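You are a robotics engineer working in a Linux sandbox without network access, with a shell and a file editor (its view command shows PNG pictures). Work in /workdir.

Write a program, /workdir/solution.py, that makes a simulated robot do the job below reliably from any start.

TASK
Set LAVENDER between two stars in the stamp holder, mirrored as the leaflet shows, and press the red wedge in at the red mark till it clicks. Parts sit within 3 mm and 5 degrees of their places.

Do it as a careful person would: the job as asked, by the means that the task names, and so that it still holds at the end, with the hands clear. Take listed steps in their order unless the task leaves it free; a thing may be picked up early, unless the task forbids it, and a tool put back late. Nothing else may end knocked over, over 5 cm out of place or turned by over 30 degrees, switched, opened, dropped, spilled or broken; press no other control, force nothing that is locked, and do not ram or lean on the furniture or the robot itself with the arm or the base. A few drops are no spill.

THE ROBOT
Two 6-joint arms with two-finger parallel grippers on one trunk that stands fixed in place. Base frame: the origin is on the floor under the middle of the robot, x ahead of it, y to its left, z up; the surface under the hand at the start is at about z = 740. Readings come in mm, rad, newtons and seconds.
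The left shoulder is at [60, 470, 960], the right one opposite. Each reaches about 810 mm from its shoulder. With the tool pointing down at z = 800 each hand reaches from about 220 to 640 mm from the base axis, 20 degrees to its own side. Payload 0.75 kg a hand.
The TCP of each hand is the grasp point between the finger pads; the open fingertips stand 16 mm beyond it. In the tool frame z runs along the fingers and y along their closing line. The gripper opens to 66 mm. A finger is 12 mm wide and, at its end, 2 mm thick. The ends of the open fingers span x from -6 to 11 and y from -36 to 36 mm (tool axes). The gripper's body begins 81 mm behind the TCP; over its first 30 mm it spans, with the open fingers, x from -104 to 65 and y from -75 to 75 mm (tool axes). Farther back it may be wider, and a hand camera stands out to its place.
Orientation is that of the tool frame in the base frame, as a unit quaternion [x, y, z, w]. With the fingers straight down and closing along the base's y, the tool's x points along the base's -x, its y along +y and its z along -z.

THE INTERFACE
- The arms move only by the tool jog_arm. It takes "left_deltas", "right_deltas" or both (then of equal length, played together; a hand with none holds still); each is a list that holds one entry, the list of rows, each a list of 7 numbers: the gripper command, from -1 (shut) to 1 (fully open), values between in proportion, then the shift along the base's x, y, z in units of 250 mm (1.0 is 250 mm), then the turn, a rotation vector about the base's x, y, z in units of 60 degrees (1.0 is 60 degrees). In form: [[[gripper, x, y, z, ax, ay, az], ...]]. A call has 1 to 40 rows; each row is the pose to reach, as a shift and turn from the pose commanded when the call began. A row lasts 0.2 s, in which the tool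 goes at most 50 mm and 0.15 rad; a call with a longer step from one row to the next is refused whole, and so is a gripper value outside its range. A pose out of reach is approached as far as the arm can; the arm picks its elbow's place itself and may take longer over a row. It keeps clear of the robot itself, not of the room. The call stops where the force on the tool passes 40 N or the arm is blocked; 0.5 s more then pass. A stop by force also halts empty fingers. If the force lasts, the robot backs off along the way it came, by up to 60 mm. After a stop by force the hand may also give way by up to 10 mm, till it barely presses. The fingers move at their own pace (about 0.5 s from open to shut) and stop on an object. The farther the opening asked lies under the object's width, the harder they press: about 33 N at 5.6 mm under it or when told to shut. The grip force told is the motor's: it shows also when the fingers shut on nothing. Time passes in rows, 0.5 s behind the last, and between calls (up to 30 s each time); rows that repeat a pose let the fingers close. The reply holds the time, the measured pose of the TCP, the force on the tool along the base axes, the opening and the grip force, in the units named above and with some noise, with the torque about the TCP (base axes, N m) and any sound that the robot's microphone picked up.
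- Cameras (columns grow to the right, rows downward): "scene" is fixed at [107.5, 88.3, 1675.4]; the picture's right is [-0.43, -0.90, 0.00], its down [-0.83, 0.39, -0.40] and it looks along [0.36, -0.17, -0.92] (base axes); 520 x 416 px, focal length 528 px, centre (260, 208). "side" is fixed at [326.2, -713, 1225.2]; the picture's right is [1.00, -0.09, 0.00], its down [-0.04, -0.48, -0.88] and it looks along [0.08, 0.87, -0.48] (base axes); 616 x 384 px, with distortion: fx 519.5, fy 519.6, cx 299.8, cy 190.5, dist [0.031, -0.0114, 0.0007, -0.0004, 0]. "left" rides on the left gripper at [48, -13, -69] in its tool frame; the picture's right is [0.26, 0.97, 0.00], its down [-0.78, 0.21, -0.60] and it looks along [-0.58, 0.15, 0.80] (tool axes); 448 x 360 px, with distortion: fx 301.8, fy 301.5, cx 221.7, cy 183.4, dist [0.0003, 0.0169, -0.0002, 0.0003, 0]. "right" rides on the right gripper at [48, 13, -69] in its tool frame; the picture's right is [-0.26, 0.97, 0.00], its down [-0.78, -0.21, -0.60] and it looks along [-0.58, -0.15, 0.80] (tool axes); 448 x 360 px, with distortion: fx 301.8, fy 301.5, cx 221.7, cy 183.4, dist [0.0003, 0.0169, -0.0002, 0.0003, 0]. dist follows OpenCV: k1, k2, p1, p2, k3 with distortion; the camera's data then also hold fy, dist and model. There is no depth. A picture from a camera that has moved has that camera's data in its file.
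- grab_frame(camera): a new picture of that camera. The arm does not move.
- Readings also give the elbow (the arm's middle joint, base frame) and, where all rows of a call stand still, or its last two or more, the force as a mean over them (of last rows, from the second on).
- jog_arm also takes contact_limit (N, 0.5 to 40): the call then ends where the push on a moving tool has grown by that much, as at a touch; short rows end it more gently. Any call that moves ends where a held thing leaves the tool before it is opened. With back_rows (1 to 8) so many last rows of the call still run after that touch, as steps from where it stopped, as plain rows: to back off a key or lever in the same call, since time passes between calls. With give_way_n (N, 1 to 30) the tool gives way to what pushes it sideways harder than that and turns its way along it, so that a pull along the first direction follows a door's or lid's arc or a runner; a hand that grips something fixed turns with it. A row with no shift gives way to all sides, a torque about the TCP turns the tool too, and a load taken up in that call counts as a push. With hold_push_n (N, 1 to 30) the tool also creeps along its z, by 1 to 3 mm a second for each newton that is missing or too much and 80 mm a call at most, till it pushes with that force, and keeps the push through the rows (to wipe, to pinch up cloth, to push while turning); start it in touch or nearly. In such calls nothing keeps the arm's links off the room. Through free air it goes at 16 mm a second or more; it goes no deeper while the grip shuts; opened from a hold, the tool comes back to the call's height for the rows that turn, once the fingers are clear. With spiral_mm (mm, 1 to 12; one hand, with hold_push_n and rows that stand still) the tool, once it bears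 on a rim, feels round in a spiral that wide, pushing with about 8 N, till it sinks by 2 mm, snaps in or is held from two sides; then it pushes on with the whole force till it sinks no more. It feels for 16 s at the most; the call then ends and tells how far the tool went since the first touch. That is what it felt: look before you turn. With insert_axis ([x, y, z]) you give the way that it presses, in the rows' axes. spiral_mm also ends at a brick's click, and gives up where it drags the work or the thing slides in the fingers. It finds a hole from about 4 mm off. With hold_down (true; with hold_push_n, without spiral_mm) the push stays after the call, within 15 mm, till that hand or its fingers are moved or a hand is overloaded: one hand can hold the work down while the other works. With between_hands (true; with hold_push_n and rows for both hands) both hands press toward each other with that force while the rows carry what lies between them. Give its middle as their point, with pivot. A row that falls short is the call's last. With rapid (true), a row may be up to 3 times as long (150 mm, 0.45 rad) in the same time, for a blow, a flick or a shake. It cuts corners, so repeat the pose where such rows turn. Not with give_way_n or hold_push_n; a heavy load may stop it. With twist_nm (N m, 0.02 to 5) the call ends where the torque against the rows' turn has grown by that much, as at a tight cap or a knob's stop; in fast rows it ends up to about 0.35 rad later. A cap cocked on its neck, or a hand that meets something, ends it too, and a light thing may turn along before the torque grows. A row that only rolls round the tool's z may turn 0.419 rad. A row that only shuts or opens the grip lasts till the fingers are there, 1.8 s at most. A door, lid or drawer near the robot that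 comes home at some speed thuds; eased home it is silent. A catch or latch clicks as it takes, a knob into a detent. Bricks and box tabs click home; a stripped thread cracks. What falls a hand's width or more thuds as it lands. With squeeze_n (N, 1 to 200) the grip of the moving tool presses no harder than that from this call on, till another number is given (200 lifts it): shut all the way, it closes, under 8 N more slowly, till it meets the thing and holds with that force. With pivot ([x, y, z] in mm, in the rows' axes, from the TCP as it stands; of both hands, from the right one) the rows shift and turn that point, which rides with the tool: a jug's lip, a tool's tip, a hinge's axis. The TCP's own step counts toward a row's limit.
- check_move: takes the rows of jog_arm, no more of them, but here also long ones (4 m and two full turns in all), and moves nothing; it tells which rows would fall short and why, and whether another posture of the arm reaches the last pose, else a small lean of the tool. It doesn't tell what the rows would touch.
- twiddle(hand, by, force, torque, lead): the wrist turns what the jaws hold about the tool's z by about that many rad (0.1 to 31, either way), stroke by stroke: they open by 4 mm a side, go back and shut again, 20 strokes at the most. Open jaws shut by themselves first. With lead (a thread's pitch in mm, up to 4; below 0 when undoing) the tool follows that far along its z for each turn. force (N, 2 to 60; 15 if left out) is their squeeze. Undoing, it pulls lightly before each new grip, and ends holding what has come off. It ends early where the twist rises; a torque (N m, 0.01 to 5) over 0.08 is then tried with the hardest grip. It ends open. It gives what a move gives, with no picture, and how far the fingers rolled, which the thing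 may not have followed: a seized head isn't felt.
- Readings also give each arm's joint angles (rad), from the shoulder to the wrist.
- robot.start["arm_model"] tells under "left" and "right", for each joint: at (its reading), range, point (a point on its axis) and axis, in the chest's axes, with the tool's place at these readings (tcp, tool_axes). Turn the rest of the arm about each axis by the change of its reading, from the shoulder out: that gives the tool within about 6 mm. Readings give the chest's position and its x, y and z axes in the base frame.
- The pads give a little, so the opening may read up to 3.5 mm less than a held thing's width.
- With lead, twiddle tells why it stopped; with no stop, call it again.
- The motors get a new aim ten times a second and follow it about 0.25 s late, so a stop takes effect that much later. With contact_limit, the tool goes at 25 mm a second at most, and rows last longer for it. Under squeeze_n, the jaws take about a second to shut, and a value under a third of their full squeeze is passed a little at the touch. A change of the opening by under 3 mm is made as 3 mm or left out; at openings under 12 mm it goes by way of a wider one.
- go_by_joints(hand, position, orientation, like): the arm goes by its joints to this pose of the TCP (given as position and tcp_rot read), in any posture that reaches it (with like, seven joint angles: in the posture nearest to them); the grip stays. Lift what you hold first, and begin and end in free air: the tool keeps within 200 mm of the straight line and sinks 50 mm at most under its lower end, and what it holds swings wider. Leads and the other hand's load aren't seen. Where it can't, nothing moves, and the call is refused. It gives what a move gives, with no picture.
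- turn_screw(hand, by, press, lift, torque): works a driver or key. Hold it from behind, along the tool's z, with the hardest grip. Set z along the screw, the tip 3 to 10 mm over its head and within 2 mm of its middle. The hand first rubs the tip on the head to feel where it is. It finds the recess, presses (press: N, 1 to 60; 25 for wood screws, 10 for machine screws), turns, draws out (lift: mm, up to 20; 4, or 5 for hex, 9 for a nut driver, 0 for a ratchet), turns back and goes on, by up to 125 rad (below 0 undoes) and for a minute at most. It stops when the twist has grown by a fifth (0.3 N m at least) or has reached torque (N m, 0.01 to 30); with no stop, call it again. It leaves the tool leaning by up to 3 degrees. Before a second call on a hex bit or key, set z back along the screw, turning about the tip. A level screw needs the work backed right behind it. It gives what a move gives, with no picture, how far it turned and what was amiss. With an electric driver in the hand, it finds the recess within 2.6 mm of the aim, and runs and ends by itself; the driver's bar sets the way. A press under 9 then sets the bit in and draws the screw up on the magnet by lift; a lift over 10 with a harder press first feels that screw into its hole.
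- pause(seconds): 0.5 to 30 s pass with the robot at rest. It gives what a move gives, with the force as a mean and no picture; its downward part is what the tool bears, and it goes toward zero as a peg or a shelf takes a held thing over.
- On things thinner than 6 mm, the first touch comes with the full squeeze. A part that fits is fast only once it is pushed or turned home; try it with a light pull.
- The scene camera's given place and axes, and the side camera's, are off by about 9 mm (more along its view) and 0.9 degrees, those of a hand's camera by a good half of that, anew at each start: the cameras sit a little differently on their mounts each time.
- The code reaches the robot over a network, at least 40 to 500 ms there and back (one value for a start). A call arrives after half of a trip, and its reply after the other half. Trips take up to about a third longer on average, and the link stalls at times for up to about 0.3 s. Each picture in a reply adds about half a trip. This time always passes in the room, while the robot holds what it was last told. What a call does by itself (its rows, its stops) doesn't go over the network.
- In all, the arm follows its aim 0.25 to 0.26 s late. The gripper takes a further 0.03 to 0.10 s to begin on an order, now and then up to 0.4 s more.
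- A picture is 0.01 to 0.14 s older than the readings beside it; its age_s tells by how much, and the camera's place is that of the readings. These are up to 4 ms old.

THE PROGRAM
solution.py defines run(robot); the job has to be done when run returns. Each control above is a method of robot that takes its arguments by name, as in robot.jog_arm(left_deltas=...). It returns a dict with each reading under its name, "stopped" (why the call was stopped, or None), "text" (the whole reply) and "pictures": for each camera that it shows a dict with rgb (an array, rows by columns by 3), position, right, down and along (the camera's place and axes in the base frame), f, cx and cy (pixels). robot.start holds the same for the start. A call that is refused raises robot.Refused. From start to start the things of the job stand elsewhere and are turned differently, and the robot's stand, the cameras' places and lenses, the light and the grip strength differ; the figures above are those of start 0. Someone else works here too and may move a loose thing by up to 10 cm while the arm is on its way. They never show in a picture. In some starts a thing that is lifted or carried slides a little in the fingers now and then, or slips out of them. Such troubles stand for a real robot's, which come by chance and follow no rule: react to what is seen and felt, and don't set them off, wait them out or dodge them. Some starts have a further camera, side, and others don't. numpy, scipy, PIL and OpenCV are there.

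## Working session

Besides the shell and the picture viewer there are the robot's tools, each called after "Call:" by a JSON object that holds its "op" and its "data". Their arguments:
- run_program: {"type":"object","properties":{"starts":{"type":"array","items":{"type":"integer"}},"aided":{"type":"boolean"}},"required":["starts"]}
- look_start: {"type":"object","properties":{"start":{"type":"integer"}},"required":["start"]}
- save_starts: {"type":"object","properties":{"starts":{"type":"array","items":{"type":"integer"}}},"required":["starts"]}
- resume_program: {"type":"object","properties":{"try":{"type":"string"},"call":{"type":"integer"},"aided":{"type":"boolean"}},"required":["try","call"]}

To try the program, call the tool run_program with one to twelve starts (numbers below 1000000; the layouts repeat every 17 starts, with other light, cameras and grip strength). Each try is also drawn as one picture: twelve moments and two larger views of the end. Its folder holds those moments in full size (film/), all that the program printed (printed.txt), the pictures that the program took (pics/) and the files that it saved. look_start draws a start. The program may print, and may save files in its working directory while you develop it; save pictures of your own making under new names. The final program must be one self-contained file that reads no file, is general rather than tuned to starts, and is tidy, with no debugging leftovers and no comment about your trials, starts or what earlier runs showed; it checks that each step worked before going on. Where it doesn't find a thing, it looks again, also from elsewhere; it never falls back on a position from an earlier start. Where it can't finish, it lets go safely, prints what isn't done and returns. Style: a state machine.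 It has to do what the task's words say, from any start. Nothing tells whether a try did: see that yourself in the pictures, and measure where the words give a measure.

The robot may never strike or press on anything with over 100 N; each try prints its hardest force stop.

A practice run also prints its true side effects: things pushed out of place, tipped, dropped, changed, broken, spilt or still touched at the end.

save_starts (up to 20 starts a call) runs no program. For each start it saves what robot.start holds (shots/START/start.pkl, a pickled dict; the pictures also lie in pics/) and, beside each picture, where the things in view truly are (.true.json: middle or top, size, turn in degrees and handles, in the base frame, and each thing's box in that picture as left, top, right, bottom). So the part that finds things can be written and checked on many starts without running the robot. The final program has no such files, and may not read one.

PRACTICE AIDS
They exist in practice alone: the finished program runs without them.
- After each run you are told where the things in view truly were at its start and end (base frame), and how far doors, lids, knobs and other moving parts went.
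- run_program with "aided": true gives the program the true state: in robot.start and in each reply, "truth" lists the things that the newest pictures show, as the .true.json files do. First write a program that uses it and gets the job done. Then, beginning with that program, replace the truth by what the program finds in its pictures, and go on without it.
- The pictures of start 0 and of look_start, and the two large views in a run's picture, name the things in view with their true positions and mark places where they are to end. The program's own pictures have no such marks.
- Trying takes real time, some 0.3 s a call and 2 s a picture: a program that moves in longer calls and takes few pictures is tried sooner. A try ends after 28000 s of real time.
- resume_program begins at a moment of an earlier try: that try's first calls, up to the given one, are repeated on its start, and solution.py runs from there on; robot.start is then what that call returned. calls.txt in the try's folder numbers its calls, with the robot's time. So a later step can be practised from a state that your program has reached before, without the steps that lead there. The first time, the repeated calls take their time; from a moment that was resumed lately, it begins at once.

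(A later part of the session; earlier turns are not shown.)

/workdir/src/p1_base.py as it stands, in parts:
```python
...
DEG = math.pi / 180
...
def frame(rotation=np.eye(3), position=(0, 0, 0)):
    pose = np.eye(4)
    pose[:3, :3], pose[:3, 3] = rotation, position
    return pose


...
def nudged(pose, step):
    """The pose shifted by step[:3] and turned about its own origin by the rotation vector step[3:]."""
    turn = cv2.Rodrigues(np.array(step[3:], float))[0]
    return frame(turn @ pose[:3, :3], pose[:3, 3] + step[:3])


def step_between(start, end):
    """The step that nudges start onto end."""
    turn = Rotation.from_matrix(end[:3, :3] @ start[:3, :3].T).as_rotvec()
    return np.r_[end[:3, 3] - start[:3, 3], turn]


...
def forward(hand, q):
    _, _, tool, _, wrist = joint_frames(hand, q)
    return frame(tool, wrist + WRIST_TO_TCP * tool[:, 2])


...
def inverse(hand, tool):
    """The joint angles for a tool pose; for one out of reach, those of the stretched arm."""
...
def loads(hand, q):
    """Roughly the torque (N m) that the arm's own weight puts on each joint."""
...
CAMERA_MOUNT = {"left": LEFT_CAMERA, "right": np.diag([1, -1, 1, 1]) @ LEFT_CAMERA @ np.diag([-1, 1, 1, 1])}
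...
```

```bash
cd /workdir && sed -n '/PLAN/,$p' runs/012_start5/dev.txt | cut -c1-170
```

```text
PLAN * left 0 True 0.1
  look 45 left corr [1.1 1.3 0.4] [ 0.3 -0.1 -0. ] sup W0.6 *1.0 *1.0 P1.0 n 15 
  look 49 left corr [-0.  -0.2  0. ] [ 0. -0. -0.] sup W0.7 *1.0 *1.0 n 15 
pick miss [-1.26  1.73 -1.22  0.31  0.38  0.06]
closed 20.9 32.3
  look 56 left corr [0.  0.1 0.2] [-0.  0. -0.] sup W0.7 *1.0 n 14 held 0.95
seat change [-0.24  0.15 -0.35 -0.01 -1.06 -0.53] 20.9
  look 59 left corr [-0.1  0.4 -0.7] [-0.1  0.6 -0.1] sup H1.0 *1.0 E0.8 P1.0 V1.0 n 14 held 0.95
hover bottom [-70.71  -1.95  23.01] turn [-0.11 -0.18 -0.22]
  pred bottom [-74.56   0.52   7.22] turn [ 0.41 -0.32 -0.16]
  look 62 left corr [ 0.1 -0.  -0.1] [-0.  0. -0.] sup H1.0 *1.0 E1.0 P1.0 V1.0 n 14 held 0.98
8 above bottom [-74.58   1.11   7.08] turn [ 0.56 -0.65 -0.1 ]
  pred bottom [-75.26   1.72   2.17] turn [ 0.23 -0.14  0.14]
  look 65 left corr [-0.1 -0.  -0.1] [-0. -0.  0.] sup H1.0 *1.0 P1.0 V1.0 n 14 held 0.98
2.5 above bottom [-74.35   2.01   2.18] turn [ 0.34 -0.26  0.17]
  pred bottom [-75.78  -1.01   0.8 ] turn [-0.12  0.05 -0.06]
  pred bottom [-75.08   0.46   2.83] turn [0.2  0.05 0.09]
  look 69 left corr [ 0.  -0.   0.1] [-0.  0.  0.] sup H1.0 *1.0 P1.0 V1.0 n 14 held 1.00
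2 above bottom [-74.62   1.53   2.88] turn [ 0.75 -0.01  0.17] [-6.5, 4.9, 0.8]
  pred bottom [-73.97   1.28   0.37] turn [ 0.31 -0.04  0.04] [-6.7, 4.4, 5.6]
  look 72 left corr [-0.   0.1 -0.1] [ 0. -0.  0.] sup H1.0 *1.0 P1.0 V1.0 n 14 held 1.00
5 in bottom [-73.6    0.93  -0.12] turn [0.5  0.14 0.27]
  pred bottom [-73.61   0.97 -11.5 ] turn [ 0.24 -0.3  -0.22] [-6.1, 4.0, 3.3]
  pred bottom [-80.04   0.67 -11.43] turn [ 0.26 -0.13 -0.05] [8.9, -5.8, -3.3]
  look 76 left corr [ 0.1 -0.1  0.2] [ 0.  0. -0.] sup H1.0 P1.0 V0.9 n 14 held 0.86
pushed bottom [-76.12  -0.29  -7.68] turn [  0.29 -13.85   0.41] holder moved [ 0.73  0.24  0.    0.    0.   -0.01]
  look 80 left corr [ 0.2 -0.1  0. ] [ 0.  0. -0.] sup H1.0 L0.8 E0.8 P1.0 V1.0 n 14 
PLAN R right 30 False 1.3
PLAN E right 0 False 1.4
PLAN D left 0 True 0.0
  look 84 left corr [-0.6 -1.3  0.5] [-0.2 -0.5 -0.2] sup H1.0 M1.0 D1.0 V1.0 n 14 
  look 89 left corr [-0.2  0.3  0.2] [-0.  -0.1 -0. ] sup H0.9 M0.9 D1.0 n 14 
pick miss [ 0.59  0.13 -0.15 -0.05 -0.27 -0.12]
closed 20.9 32.4
  look 96 left corr [-0.1 -0.  -0.1] [ 0.1 -0.   0.2] sup H0.9 M0.9 A1.0 V1.0 n 13 held 0.91
seat change [-0.17 -0.12 -0.25  0.04 -1.1   0.09] 20.9
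  look 99 left corr [ 0.5 -0.7 -0.3] [ 0.5 -0.   0.2] sup H1.0 *1.0 P0.9 A0.9 V0.9 n 13 held 0.91
hover bottom [-60.75   3.9   25.26] turn [-0.05 -0.25  0.71]
  pred bottom [-58.78   0.41   9.47] turn [ 0.46 -0.05 -0.11]
  look 102 left corr [-0.1  0.2  0.1] [-0.  -0.1  0. ] sup H1.0 *0.9 P1.0 A0.9 V0.9 n 13 held 0.87
8 above bottom [-56.43   0.82  13.05] turn [  0.57 -10.82  -0.02]
  pred bottom [-58.9   -0.2    2.66] turn [ 0.06 -0.4  -0.09]
  look 105 left corr [-0.  -0.3 -0.3] [ 0.1 -0.  -0.1] sup H1.0 P0.9 A0.9 V1.0 n 13 held 0.70
2.5 above bottom [-53.63   0.59   8.53] turn [ 0.6  -8.8  -0.48]
  pred bottom [-55.12  -0.94   3.44] turn [ 0.19 -0.37 -0.38]
  pred bottom [-55.16  -0.75   3.03] turn [ 0.14 -0.29 -0.21]
  look 109 left corr [-0.3 -0.2  0.2] [-0.  -0.1 -0. ] sup H1.0 P0.9 A0.9 V1.0 n 13 held 0.68
2 above bottom [-54.32   0.06   2.27] turn [  0.09 -12.75  -0.4 ] [-5.0, 2.2, 2.0]
   !! call 111 None ['left hand out of reach, approached as far as the arm can: row 14 (row 14: joint 2 at its end (1 is at the shoulder); short by 3.0 mm and 0.017 rad)'
  pred bottom [-69.03  -9.94  -3.26] turn [ 0.56 -1.04 -0.31] [0.2, -0.1, 1.9]
  look 113 left corr [ 0.2  0.5 -0.3] [-0.1 -0.   0. ] sup H0.0 P0.9 A0.9 V0.7 n 13 held 0.13
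5 in bottom [-69.62  -8.84  -3.4 ] turn [ 0.7  -1.06 -0.19]
  pred bottom [-73.97 -16.03  -3.65] turn [ 0.29  0.86 -0.84] [12.8, -8.4, 14.5]
  pred bottom [-73.54 -15.75  -3.86] turn [ 0.01 -0.85 -0.7 ] [-1.5, -0.5, 9.7]
  look 117 left corr [0.6 0.  0.2] [ 0.   0.  -0.1] sup H0.0 P0.8 A0.9 V0.8 n 13 held 0.18
pushed bottom [-73.67 -14.56  -3.86] turn [ 0.13 -0.82 -0.62] holder moved [ 0.02 -0.    0.    0.    0.   -0.  ]
  look 121 left corr [-0.1 -0.   0.2] [-0.  0. -0.] sup H0.0 P0.9 M0.9 A0.9 V0.9 n 13 
PLAN N right 0 False 1.5
PLAN E right 0 False 1.4
PLAN V left 12 True 0.0
  look 124 left corr [-0.2  0.5  0.7] [-0.1  0.1  0.2] sup H0.0 V1.0 n 13 
  look 129 left corr [-0.2 -0.4 -0. ] [0.  0.1 0.1] sup H0.0 V0.9 n 13 
pick miss [-2.52  3.37  3.32  0.98  0.55 -0.2 ]
closed 20.8 31.9
  look 136 left corr [ 0.  0. -0.] [-0. -0. -0.] sup H0.0 n 12 held 0.98
seat change [-0.65  0.1   0.56 -0.35 -0.74  0.07] 20.8
  look 140 left corr [-0.4  1.2 -1.1] [-0.1  0.1 -0.1] sup H0.9 *1.1 P1.0 n 12 held 0.59
hover bottom [-61.55   8.22  13.21] turn [-2.18  5.73  0.15]
  pred bottom [-47.84  -6.78   5.61] turn [-1.23  3.86  1.58]
  look 143 left corr [-0.  -0.1  0.5] [-0.1  0.2  0.1] sup H0.7 *1.0 P1.0 n 12 held 0.84
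8 above bottom [-61.11  -5.8    6.23] turn [-1.45  4.1   1.49]
  pred bottom [-42.29   1.02   1.73] turn [-0.22  2.73 -0.39]
  look 146 left corr [-0.1 -0.1 -0.1] [0. 0. 0.] sup H1.0 *0.9 n 12 held 0.88
2.5 above bottom [-47.34   1.51   1.66] turn [ 0.03  2.6  -0.47]
  pred bottom [-50.95  -3.51   5.53] turn [-0.83  3.48  1.64]
  pred bottom [-42.96   4.13  -2.19] turn [ 0.54  0.66 -0.92]
  look 150 left corr [-0.  -0.2  0. ] [ 0. -0. -0.] sup H0.9 *0.9 n 12 held 0.96
2 above bottom [-45.31   5.04  -1.93] turn [ 0.44  0.37 -0.95] [8.8, -7.1, -1.7]
  pred bottom [-36.91  -0.58  -0.15] turn [ 0.71 -0.25  0.21] [-1.4, 2.4, 1.2]
  look 153 left corr [ 0.3  0.2 -0.2] [ 0.  0. -0.] sup H0.9 *1.0 n 12 held 0.93
5 in bottom [-38.74   0.25  -0.27] turn [ 0.53 -0.09  0.16]
  pred bottom [-42.16  -0.16 -14.4 ] turn [-0.03  0.29 -0.92] [-6.0, 2.5, 17.3]
  pred bottom [-49.86   0.23 -13.88] turn [-0.42  0.22  0.94] [5.0, -4.3, -1.7]
  look 157 left corr [ 0.3 -0.2  0.2] [0. 0. 0.] sup H1.0 *0.9 n 12 held 0.92
pushed bottom [-50.11   0.6  -13.57] turn [-0.26  0.29  1.07] holder moved [ 0.6  -0.57  0.    0.    0.   -0.  ]
  look 161 left corr [-0.1 -0.3 -0.2] [-0.1 -0.   0. ] sup H0.8 L1.0 *1.0 E0.8 n 12 
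PLAN A left 12 True 0.0
  look 165 left corr [-0.4  0.2 -0.2] [ 0.3 -0.3  0.1] sup M0.9 A1.0 n 12 
  look 170 left corr [ 0.4  0.2 -0.1] [ 0.  -0.1 -0. ] sup M0.9 A1.0 n 12 
pick miss [21.1  -4.18  2.97 -0.15 -2.07  0.23]
closed 0.0 25.2
  look 177 left corr [-0.1 -0.   0.4] [-0.   0.1 -0. ] sup M0.9 n 11 held 0.30
seat change [0. 0. 0. 0. 0. 0.] 0.0
  look 180 left corr [ 0.1 -0.6 -0.4] [-0.   0.1  0. ] sup H1.0 *1.0 n 11 held 0.02
hover bottom [-36.46 -10.     7.38] turn [-1.78  1.01  1.  ]
  pred bottom [-24.32   3.73  13.17] turn [ 1.32 -1.04  0.55]
  look 183 left corr [-0.2  0.1 -0.2] [0.1 0.1 0. ] sup H1.0 *1.0 n 11 held 0.00
8 above bottom [-21.01   4.37  12.9 ] turn [ 1.39 -0.91  0.47]
  pred bottom [-32.39  -3.31   2.91] turn [-0.66 -0.08  0.77]
  look 186 left corr [-0.  -0.1 -0. ] [0. 0. 0.] sup H1.0 *1.0 n 11 held 0.34
2.5 above bottom [-33.17  -2.59   2.91] turn [-0.98 -0.09  0.84]
  pred bottom [-24.24   5.1    1.76] turn [ 1.01  0.47 -0.71]
  pred bottom [-35.23  -5.32   0.9 ] turn [-0.94  0.28  0.52]
  look 190 left corr [0.1 0.  0.2] [ 0.  0. -0.] sup H1.0 *1.0 n 11 held 0.01
2 above bottom [-33.61  -4.55   1.09] turn [-0.94  0.37  0.5 ] [7.2, -5.2, -2.7]
  pred bottom [-26.16   7.24   4.61] turn [ 0.67 -0.7   0.25] [-8.2, 6.6, 11.7]
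  look 193 left corr [-0.1 -0.  -0.1] [ 0.  0. -0.] sup H0.7 *1.0 n 11 held 0.02
5 in bottom [-25.63   6.21   4.16] turn [ 0.77 -0.58  0.13]
  pred bottom [-27.94   2.85   1.79] turn [ 0.59 -0.43  0.33] [-7.1, 7.3, 22.1]
  pred bottom [-27.62   2.91   1.97] turn [ 0.69 -0.98  0.2 ] [-4.0, 2.6, 20.6]
  look 197 left corr [-0.  -0.  -0.1] [ 0.1 -0.  -0. ] sup H1.0 *1.0 n 11 held 0.04
pushed bottom [-26.24   3.71   2.1 ] turn [ 0.8  -1.    0.05] holder moved [-0.16  0.43  0.    0.    0.    0.  ]
  look 201 left corr [ 0.2 -0.4 -0.1] [ 0.   0.  -0.1] sup H0.8 *1.0 M0.9 n 11 
```

View /workdir/runs/012_start5/film.png

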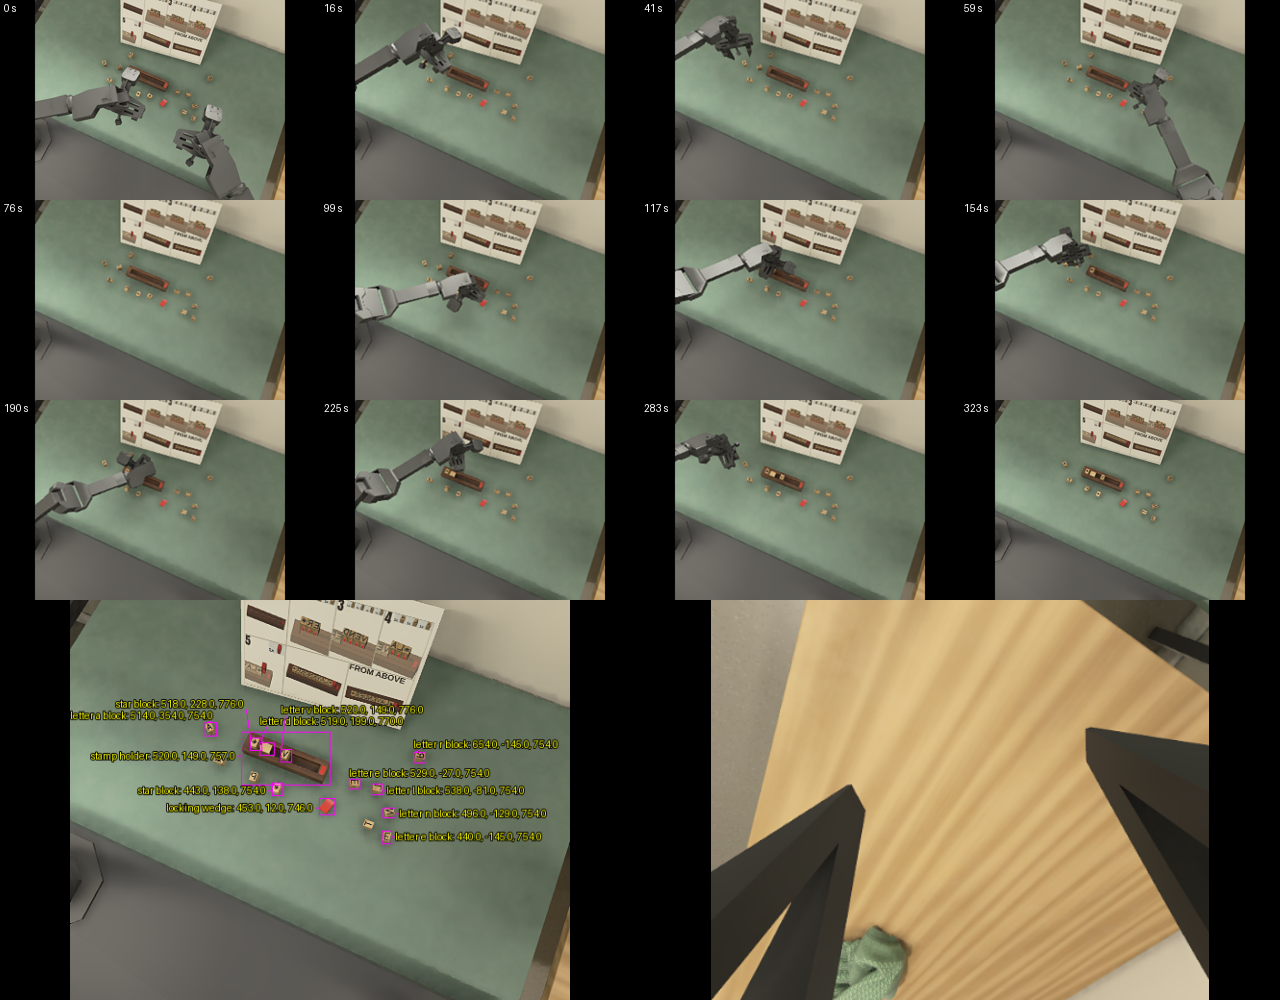

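```bash
cd /workdir && cat > jd.py <<'E'
import sys,pickle,glob,os
import numpy as np
os.chdir('/tmp');exec(open('/workdir/src/p1_base.py').read())
np.set_printoptions(precision=2,suppress=True,linewidth=200,sign=' ',floatmode='fixed')
log=pickle.load(open(glob.glob('/workdir/runs/'+sys.argv[1])[0]+'/log.pkl','rb'));h=sys.argv[2];a,b=int(sys.argv[3]),int(sys.argv[4])
cmd=None;q0=np.zeros(6);c0=np.zeros(6)
for i,(n,k,o) in enumerate(log):
    if n=='go_by_joints' and k['hand']==h: cmd=frame(Rotation.from_quat(k['orientation']).as_matrix(),k['position'])
    rows=0
    if n=='jog_arm' and h+'_deltas' in k and cmd is not None:
        r=np.array(k[h+'_deltas'][0][-1]);cmd=nudged(cmd,np.r_[r[1:4]*250,r[4:]*60*DEG]);rows=len(k[h+'_deltas'][0])
    if cmd is None: continue
    if n=='grab_frame':
        if k['camera']!=h: continue
        p=o['pictures'][h];T=frame(Rotation.from_matrix(np.column_stack([p['right'],p['down'],p['along']])).as_matrix(),p['position'])@inv(CAMERA_MOUNT[h]);t=0
    else: T=frame(Rotation.from_quat(o[h+'_tcp_rot']).as_matrix(),o[h+'_position']);t=o['clock']
    q=inverse(h,T);c=inverse(h,cmd)
    if a<=i<=b: print(i,n[:4],'%2d %6.1f'%(rows,t),'dc',(c-c0)/DEG,'dq',(q-q0)/DEG,'lag',(c-q)/DEG)
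    q0,c0=q,c
E
python3 jd.py 012_start5 left 43 80; python3 replay.py 012_start5 59 69 76 102 105 113
```

```text
43 jog_ 20   86.4 dc [-42.76  33.54 -21.85   0.73  -9.68  67.69] dq [-42.89  32.95 -20.59   0.77 -10.61  67.71] lag [ 0.02 -0.13 -1.46  0.03  0.32  0.29]
44 paus  0   87.5 dc [ 0.00  0.00  0.00  0.00  0.00  0.00] dq [-0.05  0.04 -0.04  0.09  0.07  0.04] lag [ 0.07 -0.17 -1.42 -0.07  0.25  0.24]
45 grab  0    0.0 dc [ 0.00  0.00  0.00  0.00  0.00  0.00] dq [-0.01  0.26 -0.47  0.06  0.16 -0.06] lag [ 0.08 -0.43 -0.95 -0.13  0.09  0.31]
46 jog_  4   89.2 dc [-0.58  1.60  1.16 -0.50 -2.90  0.76] dq [-0.24  1.73  0.75 -0.49 -2.63  0.70] lag [-0.26 -0.56 -0.54 -0.14 -0.19  0.37]
47 jog_  3   90.5 dc [-0.00 -0.00 -0.66  0.00 -0.00 -0.00] dq [-0.02  0.08 -0.34 -0.04 -0.07  0.10] lag [-0.24 -0.64 -0.86 -0.10 -0.12  0.26]
48 paus  0   91.7 dc [ 0.00  0.00  0.00  0.00  0.00  0.00] dq [-0.01  0.03 -0.07 -0.00  0.03 -0.01] lag [-0.22 -0.67 -0.79 -0.10 -0.15  0.28]
49 grab  0    0.0 dc [ 0.00  0.00  0.00  0.00  0.00  0.00] dq [-0.00  0.23 -0.37  0.14  0.08 -0.02] lag [-0.22 -0.90 -0.43 -0.24 -0.23  0.30]
50 jog_  4   93.4 dc [ 0.51  1.52  1.14 -0.02 -2.05  0.28] dq [-0.00  1.29  0.85 -0.18 -1.84  0.34] lag [ 0.29 -0.68 -0.14 -0.08 -0.44  0.24]
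51 jog_  3   94.7 dc [ 0.00 -1.62  0.00  0.22 -0.00 -0.50] dq [ 0.01 -0.02 -0.13  0.09  0.23 -0.13] lag [ 0.28 -2.27 -0.00  0.05 -0.67 -0.13]
52 jog_  3   96.0 dc [ 0.02  0.00  0.11 -0.22 -0.56  0.50] dq [-0.01 -0.02 -0.03 -0.03 -0.84  0.10] lag [ 0.32 -2.25  0.14 -0.14 -0.39  0.27]
53 jog_  2   97.2 dc [ 0.00  0.00  0.00  0.00  0.00  0.00] dq [ 0.05 -0.22  0.42 -0.13 -0.60  0.10] lag [ 0.26 -2.03 -0.28 -0.01  0.21  0.17]
54 jog_  5   98.9 dc [-0.00 -3.58 -1.55  0.00  3.84  0.00] dq [ 0.03 -3.26 -0.86  0.05  4.03 -0.04] lag [ 0.23 -2.35 -0.98 -0.06  0.02  0.21]
55 paus  0  100.0 dc [ 0.00  0.00  0.00  0.00  0.00  0.00] dq [-0.03 -0.05 -0.01  0.07 -0.04 -0.05] lag [ 0.26 -2.30 -0.97 -0.13  0.05  0.26]
56 grab  0    0.0 dc [ 0.00  0.00  0.00  0.00  0.00  0.00] dq [-0.00  0.27 -0.48  0.09  0.18 -0.04] lag [ 0.26 -2.58 -0.49 -0.22 -0.12  0.29]
57 jog_ 20  105.0 dc [ 14.08  -1.97   3.93   1.29   1.90 -86.97] dq [ 13.97  -4.25   4.08   1.07   1.45 -86.90] lag [ 0.37 -0.29 -0.64 -0.00  0.32  0.23]
58 paus  0  106.1 dc [ 0.00  0.00  0.00  0.00  0.00  0.00] dq [ 0.01  0.02  0.05  0.00 -0.06  0.01] lag [ 0.36 -0.31 -0.69 -0.00  0.38  0.22]
59 grab  0    0.0 dc [ 0.00  0.00  0.00  0.00  0.00  0.00] dq [-0.03  0.21 -0.38  0.09  0.16  0.03] lag [ 0.40 -0.52 -0.31 -0.10  0.23  0.19]
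60 jog_  4  107.9 dc [ 0.30  0.92  1.40  0.45 -2.75  0.14] dq [ 0.42  0.75  1.73  0.16 -3.01  0.26] lag [ 0.28 -0.35 -0.63  0.19  0.49  0.08]
61 paus  0  109.0 dc [ 0.00  0.00  0.00  0.00  0.00  0.00] dq [ 0.01 -0.02  0.10  0.00 -0.08  0.01] lag [ 0.27 -0.33 -0.73  0.19  0.56  0.07]
62 grab  0    0.0 dc [ 0.00  0.00  0.00  0.00  0.00  0.00] dq [-0.02  0.15 -0.27  0.09  0.08 -0.04] lag [ 0.29 -0.48 -0.46  0.10  0.49  0.11]
63 jog_  4  110.8 dc [-0.65  0.72 -1.02  0.33 -0.16 -0.69] dq [-0.03  0.96 -0.85  0.30  0.44 -0.36] lag [-0.34 -0.71 -0.63  0.13 -0.12 -0.22]
64 paus  0  112.0 dc [ 0.00  0.00  0.00  0.00  0.00  0.00] dq [-0.07 -0.04  0.09  0.00 -0.06  0.09] lag [-0.26 -0.68 -0.72  0.13 -0.06 -0.31]
65 grab  0    0.0 dc [ 0.00  0.00  0.00  0.00  0.00  0.00] dq [-0.04  0.23 -0.47  0.11  0.24 -0.14] lag [-0.23 -0.91 -0.25  0.02 -0.30 -0.17]
66 jog_  4  114.0 dc [-0.13 -1.41  0.50  0.17  0.40  0.53] dq [-0.04 -0.14  0.55  0.05  0.14  0.17] lag [-0.31 -2.18 -0.30  0.14 -0.04  0.18]
67 jog_  4  115.4 dc [-0.01  1.57 -0.87  0.01  0.11 -0.53] dq [-0.05 -0.05 -0.31  0.16  0.09 -0.25] lag [-0.28 -0.56 -0.85 -0.01 -0.02 -0.09]
68 paus  0  116.5 dc [ 0.00  0.00  0.00  0.00  0.00  0.00] dq [-0.00  0.03 -0.06 -0.00  0.03 -0.00] lag [-0.27 -0.59 -0.79 -0.00 -0.05 -0.09]
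69 grab  0    0.0 dc [ 0.00  0.00  0.00  0.00  0.00  0.00] dq [-0.07  0.14 -0.23  0.21 -0.02 -0.10] lag [-0.20 -0.73 -0.56 -0.21 -0.03  0.01]
70 jog_  7  118.9 dc [ 0.57  1.04 -0.46 -0.27 -0.33  0.65] dq [ 0.03  0.58 -0.63 -0.26  0.41  0.25] lag [ 0.33 -0.28 -0.39 -0.22 -0.77  0.41]
71 paus  0  120.0 dc [ 0.00  0.00  0.00  0.00  0.00  0.00] dq [ 0.02  0.05 -0.05 -0.11  0.03  0.05] lag [ 0.32 -0.32 -0.34 -0.11 -0.80  0.36]
72 grab  0    0.0 dc [ 0.00  0.00  0.00  0.00  0.00  0.00] dq [-0.07  0.17 -0.31  0.17  0.12 -0.16] lag [ 0.38 -0.49 -0.03 -0.28 -0.92  0.52]
73 jog_  5  122.0 dc [ 0.15  0.90  0.40 -0.27 -0.73  0.44] dq [ 0.21  0.96  0.42 -0.51 -1.40  0.84] lag [ 0.32 -0.55 -0.05 -0.03 -0.26  0.11]
74 jog_  7  124.2 dc [ 0.51 -2.38  1.23  0.34 -0.19  0.33] dq [ 0.50 -0.74  1.43  0.18 -0.64  0.25] lag [ 0.33 -2.20 -0.26  0.12  0.19  0.20]
75 paus  0  125.3 dc [ 0.00  0.00  0.00  0.00  0.00  0.00] dq [-0.01 -0.03  0.04 -0.00 -0.01 -0.01] lag [ 0.33 -2.17 -0.30  0.12  0.19  0.20]
76 grab  0    0.0 dc [ 0.00  0.00  0.00  0.00  0.00  0.00] dq [-0.08  0.09 -0.15  0.17 -0.01 -0.11] lag [ 0.41 -2.25 -0.14 -0.05  0.20  0.32]
77 jog_  2  127.7 dc [ 0.00  0.00  0.00  0.00  0.00  0.00] dq [ 0.07 -0.12  0.19 -0.16 -0.35  0.09] lag [ 0.34 -2.13 -0.33  0.10  0.56  0.22]
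78 jog_  5  129.4 dc [-0.02 -3.17 -2.30 -0.24  4.74  0.11] dq [ 0.01 -3.11 -1.97 -0.05  5.55  0.27] lag [ 0.32 -2.19 -0.67 -0.08 -0.25  0.06]
79 paus  0  130.5 dc [ 0.00  0.00  0.00  0.00  0.00  0.00] dq [ 0.05  0.07 -0.23 -0.11  0.19  0.08] lag [ 0.27 -2.26 -0.43  0.03 -0.44 -0.02]
80 grab  0    0.0 dc [ 0.00  0.00  0.00  0.00  0.00  0.00] dq [-0.07  0.05 -0.12  0.22 -0.07 -0.11] lag [ 0.34 -2.31 -0.31 -0.19 -0.37  0.09]
diverged at 111 pause jog_arm
```

View /workdir/v/a.png

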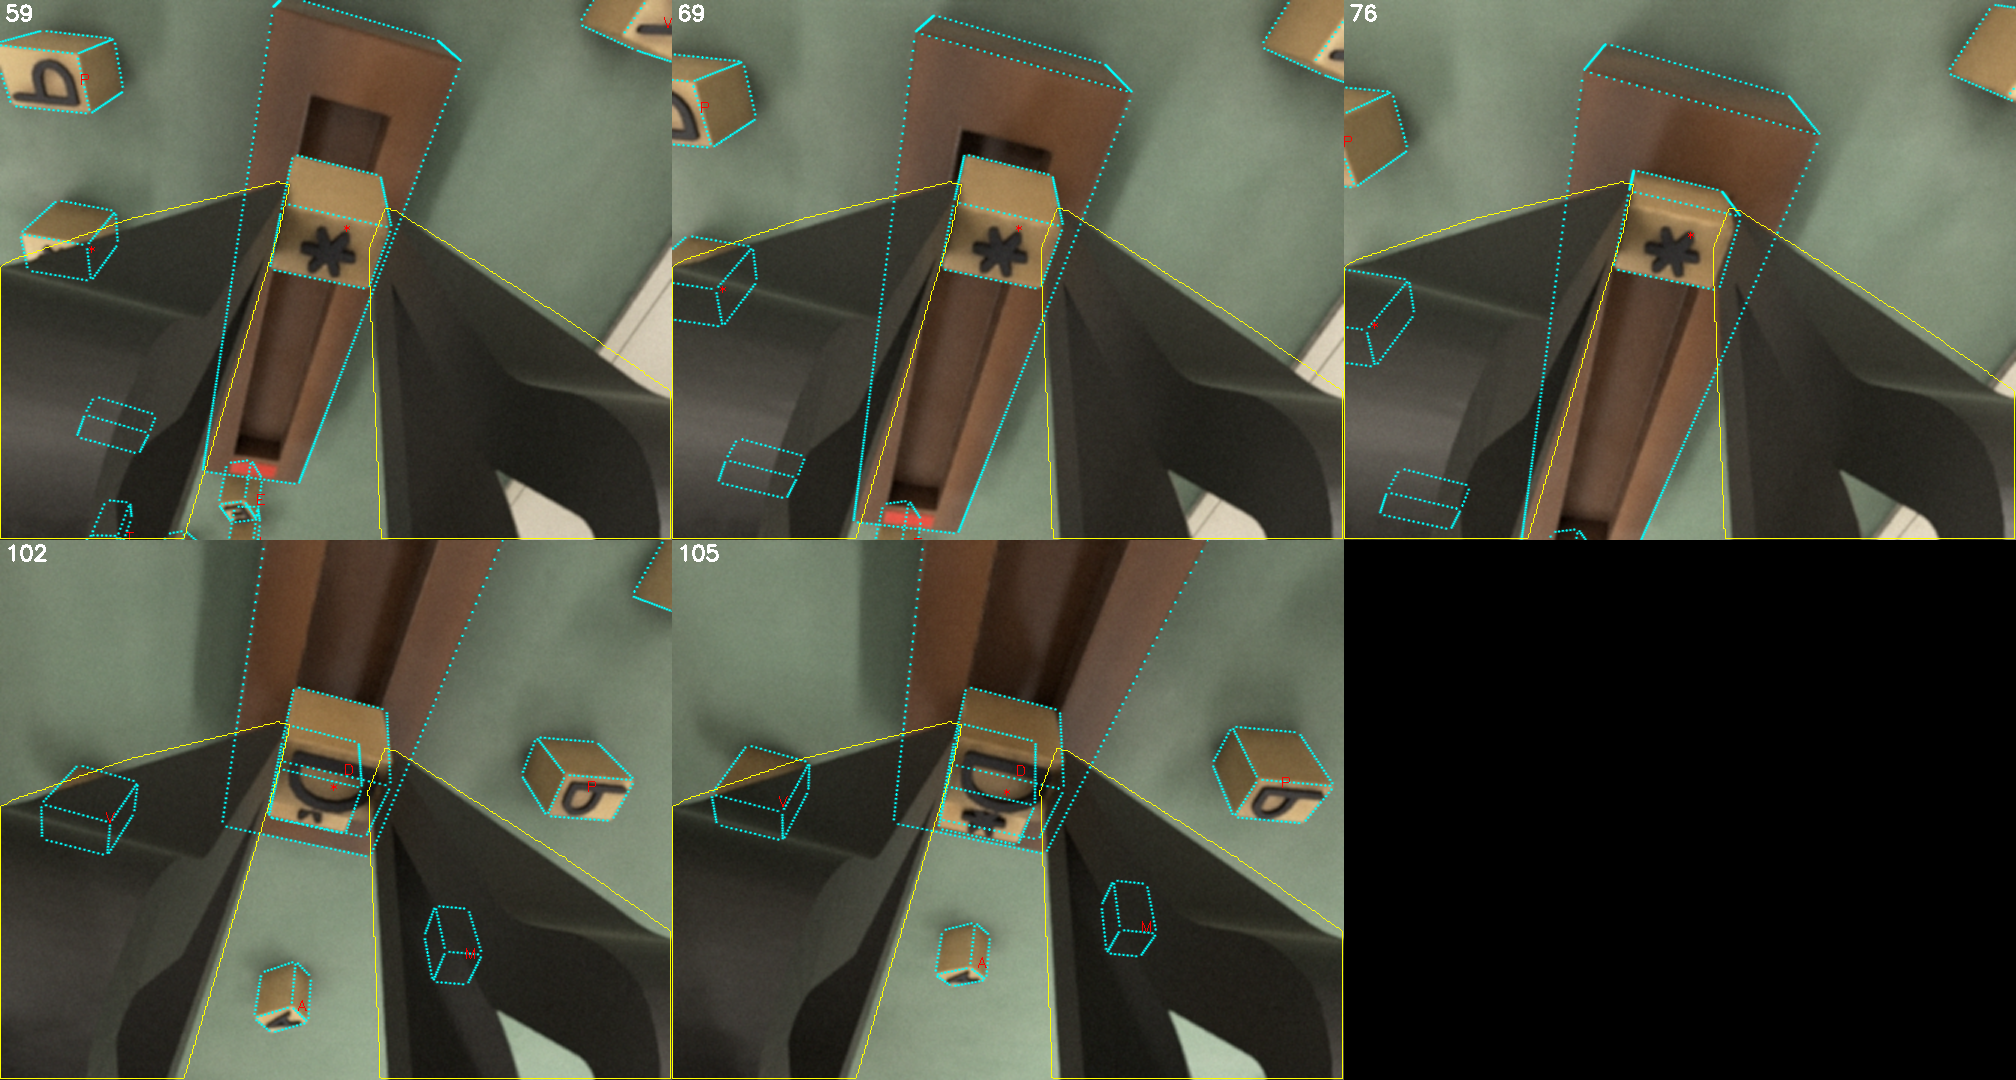

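```bash
cd /workdir && python3 - <<'E'
s=open('jd.py').read()
s=s.replace("    if n=='grab_frame':\n","    if n=='grab_frame':\n        continue\n")
s=s.replace("q=inverse(h,T);","q=np.array(o[h+'_joint angles'])[[0,1,3,4,5,6]]*([-1,1,1,-1,1,-1] if h=='left' else 1);")
s=s.replace("'lag',(c-q)/DEG)","'lag',(c-q)/DEG,'fk',step_between(forward(h,q),T)[:3],'tau',loads(h,q)[3:5])")
open('jd.py','w').write(s)
E
python3 jd.py 012_start5 left 43 80 | cut -c1-215
```

```text
43 jog_ 20   86.4 dc [-42.76  33.54 -21.85   0.73  -9.68  67.69] dq [-42.97  33.00 -20.74   0.80 -10.60  67.67] lag [ 0.09 -0.14 -1.38 -0.01  0.32  0.26] fk [ 0.07  0.68 -0.29] tau [-0.02 -0.04]
44 paus  0   87.5 dc [ 0.00  0.00  0.00  0.00  0.00  0.00] dq [ 0.00  0.00  0.00  0.00  0.11  0.00] lag [ 0.09 -0.14 -1.38 -0.01  0.21  0.26] fk [ 0.15  0.40 -0.51] tau [-0.02 -0.04]
46 jog_  4   89.2 dc [-0.58  1.60  1.16 -0.50 -2.90  0.76] dq [-0.23  2.01  0.40 -0.40 -2.58  0.80] lag [-0.26 -0.54 -0.62 -0.10 -0.12  0.22] fk [ 0.13 -0.03  0.25] tau [-0.01 -0.03]
47 jog_  3   90.5 dc [-0.00 -0.00 -0.66  0.00 -0.00 -0.00] dq [ 0.00  0.11 -0.40  0.00  0.00  0.00] lag [-0.26 -0.66 -0.87 -0.10 -0.12  0.22] fk [-0.14 -0.28  0.23] tau [-0.01 -0.03]
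48 paus  0   91.7 dc [ 0.00  0.00  0.00  0.00  0.00  0.00] dq [-0.06  0.00  0.00  0.00  0.00  0.00] lag [-0.21 -0.66 -0.87 -0.10 -0.12  0.22] fk [ 0.25 -0.09  0.23] tau [-0.01 -0.03]
50 jog_  4   93.4 dc [ 0.51  1.52  1.14 -0.02 -2.05  0.28] dq [ 0.00  1.49  0.63 -0.06 -1.83  0.29] lag [ 0.30 -0.63 -0.36 -0.06 -0.33  0.22] fk [ 0.57 -0.38  0.60] tau [-0.01 -0.03]
51 jog_  3   94.7 dc [ 0.00 -1.62  0.00  0.22 -0.00 -0.50] dq [ 0.00  0.00 -0.29  0.06  0.23 -0.06] lag [ 0.30 -2.25 -0.07  0.10 -0.56 -0.23] fk [ 0.19  0.32  0.11] tau [-0.01 -0.03]
52 jog_  3   96.0 dc [ 0.02  0.00  0.11 -0.22 -0.56  0.50] dq [ 0.06 -0.11  0.00 -0.06 -0.80  0.06] lag [ 0.27 -2.13  0.04 -0.06 -0.32  0.22] fk [-0.21 -0.11 -0.60] tau [-0.01 -0.02]
53 jog_  2   97.2 dc [ 0.00  0.00  0.00  0.00  0.00  0.00] dq [ 0.00 -0.17  0.40  0.00 -0.63  0.00] lag [ 0.27 -1.96 -0.37 -0.06  0.31  0.22] fk [-0.21  0.00 -0.29] tau [-0.01 -0.02]
54 jog_  5   98.9 dc [-0.00 -3.58 -1.55  0.00  3.84  0.00] dq [ 0.00 -3.21 -0.92  0.06  4.13  0.00] lag [ 0.27 -2.34 -1.00 -0.12  0.03  0.22] fk [ 0.13  0.09 -0.05] tau [-0.01 -0.02]
55 paus  0  100.0 dc [ 0.00  0.00  0.00  0.00  0.00  0.00] dq [ 0.00  0.00 -0.11  0.00  0.00  0.00] lag [ 0.27 -2.34 -0.88 -0.12  0.03  0.22] fk [-0.08  0.30 -0.11] tau [-0.01 -0.01]
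57 jog_ 20  105.0 dc [ 14.08  -1.97   3.93   1.29   1.90 -86.97] dq [ 14.04  -4.01   3.72   1.15   1.66 -86.86] lag [ 0.31 -0.29 -0.68  0.03  0.26  0.11] fk [ 0.09 -0.62  0.16] tau [-0.03 -0.03]
58 paus  0  106.1 dc [ 0.00  0.00  0.00  0.00  0.00  0.00] dq [ 0.00  0.00  0.00  0.00 -0.06  0.00] lag [ 0.31 -0.29 -0.68  0.03  0.32  0.11] fk [-0.08 -0.42 -0.23] tau [-0.03 -0.03]
60 jog_  4  107.9 dc [ 0.30  0.92  1.40  0.45 -2.75  0.14] dq [ 0.40  0.92  1.38  0.29 -2.92  0.29] lag [ 0.21 -0.29 -0.65  0.19  0.49 -0.04] fk [-0.39 -0.56 -0.50] tau [-0.03 -0.02]
61 paus  0  109.0 dc [ 0.00  0.00  0.00  0.00  0.00  0.00] dq [ 0.00  0.00  0.11  0.00 -0.11  0.00] lag [ 0.21 -0.29 -0.77  0.19  0.60 -0.04] fk [-0.32 -0.45 -0.23] tau [-0.03 -0.02]
63 jog_  4  110.8 dc [-0.65  0.72 -1.02  0.33 -0.16 -0.69] dq [-0.11  1.20 -1.20  0.40  0.74 -0.40] lag [-0.33 -0.77 -0.59  0.12 -0.30 -0.33] fk [ 0.48 -0.28  0.29] tau [-0.04 -0.03]
64 paus  0  112.0 dc [ 0.00  0.00  0.00  0.00  0.00  0.00] dq [-0.11  0.00 -0.11  0.00  0.00 -0.11] lag [-0.22 -0.77 -0.47  0.12 -0.30 -0.21] fk [-0.00  0.47 -0.36] tau [-0.04 -0.03]
66 jog_  4  114.0 dc [-0.13 -1.41  0.50  0.17  0.40  0.53] dq [-0.11  0.00  0.40  0.29  0.06  0.00] lag [-0.23 -2.18 -0.37  0.01  0.04  0.31] fk [ 0.21  0.23  0.30] tau [-0.04 -0.04]
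67 jog_  4  115.4 dc [-0.01  1.57 -0.87  0.01  0.11 -0.53] dq [ 0.00  0.00 -0.40  0.11  0.11 -0.11] lag [-0.25 -0.61 -0.83 -0.10  0.03 -0.10] fk [-0.16  0.06  0.35] tau [-0.04 -0.03]
68 paus  0  116.5 dc [ 0.00  0.00  0.00  0.00  0.00  0.00] dq [ 0.00  0.00  0.00  0.00  0.00  0.00] lag [-0.25 -0.61 -0.83 -0.10  0.03 -0.10] fk [-0.06 -0.04  0.35] tau [-0.04 -0.03]
70 jog_  7  118.9 dc [ 0.57  1.04 -0.46 -0.27 -0.33  0.65] dq [ 0.00  0.80 -0.97 -0.11  0.63  0.11] lag [ 0.32 -0.37 -0.32 -0.26 -0.93  0.44] fk [ 0.26 -0.45  0.49] tau [-0.04 -0.04]
71 paus  0  120.0 dc [ 0.00  0.00  0.00  0.00  0.00  0.00] dq [ 0.00  0.00  0.00 -0.11  0.00  0.00] lag [ 0.32 -0.37 -0.32 -0.14 -0.93  0.44] fk [ 0.36 -0.32  0.31] tau [-0.04 -0.04]
73 jog_  5  122.0 dc [ 0.15  0.90  0.40 -0.27 -0.73  0.44] dq [ 0.11  1.09  0.06 -0.29 -1.32  0.69] lag [ 0.35 -0.56  0.02 -0.12 -0.35  0.19] fk [-0.05  0.05 -0.34] tau [-0.03 -0.04]
74 jog_  7  124.2 dc [ 0.51 -2.38  1.23  0.34 -0.19  0.33] dq [ 0.52 -0.80  1.60  0.11 -0.80  0.34] lag [ 0.35 -2.13 -0.36  0.10  0.26  0.18] fk [ 0.13  0.06 -0.11] tau [-0.03 -0.04]
75 paus  0  125.3 dc [ 0.00  0.00  0.00  0.00  0.00  0.00] dq [ 0.00  0.00  0.00  0.00  0.00  0.00] lag [ 0.35 -2.13 -0.36  0.10  0.26  0.18] fk [ 0.03  0.06 -0.01] tau [-0.03 -0.04]
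77 jog_  2  127.7 dc [ 0.00  0.00  0.00  0.00  0.00  0.00] dq [ 0.00 -0.11  0.11  0.00 -0.40  0.00] lag [ 0.35 -2.02 -0.47  0.10  0.66  0.18] fk [ 0.08  0.03 -0.39] tau [-0.03 -0.03]
78 jog_  5  129.4 dc [-0.02 -3.17 -2.30 -0.24  4.74  0.11] dq [ 0.00 -2.98 -2.06 -0.11  5.67  0.29] lag [ 0.33 -2.21 -0.71 -0.03 -0.27  0.00] fk [ 0.46  0.12  0.42] tau [-0.03 -0.04]
79 paus  0  130.5 dc [ 0.00  0.00  0.00  0.00  0.00  0.00] dq [ 0.00 -0.11 -0.11  0.00  0.00  0.00] lag [ 0.33 -2.10 -0.60 -0.03 -0.27  0.00] fk [ 0.05  0.42 -0.72] tau [-0.03 -0.04]
```

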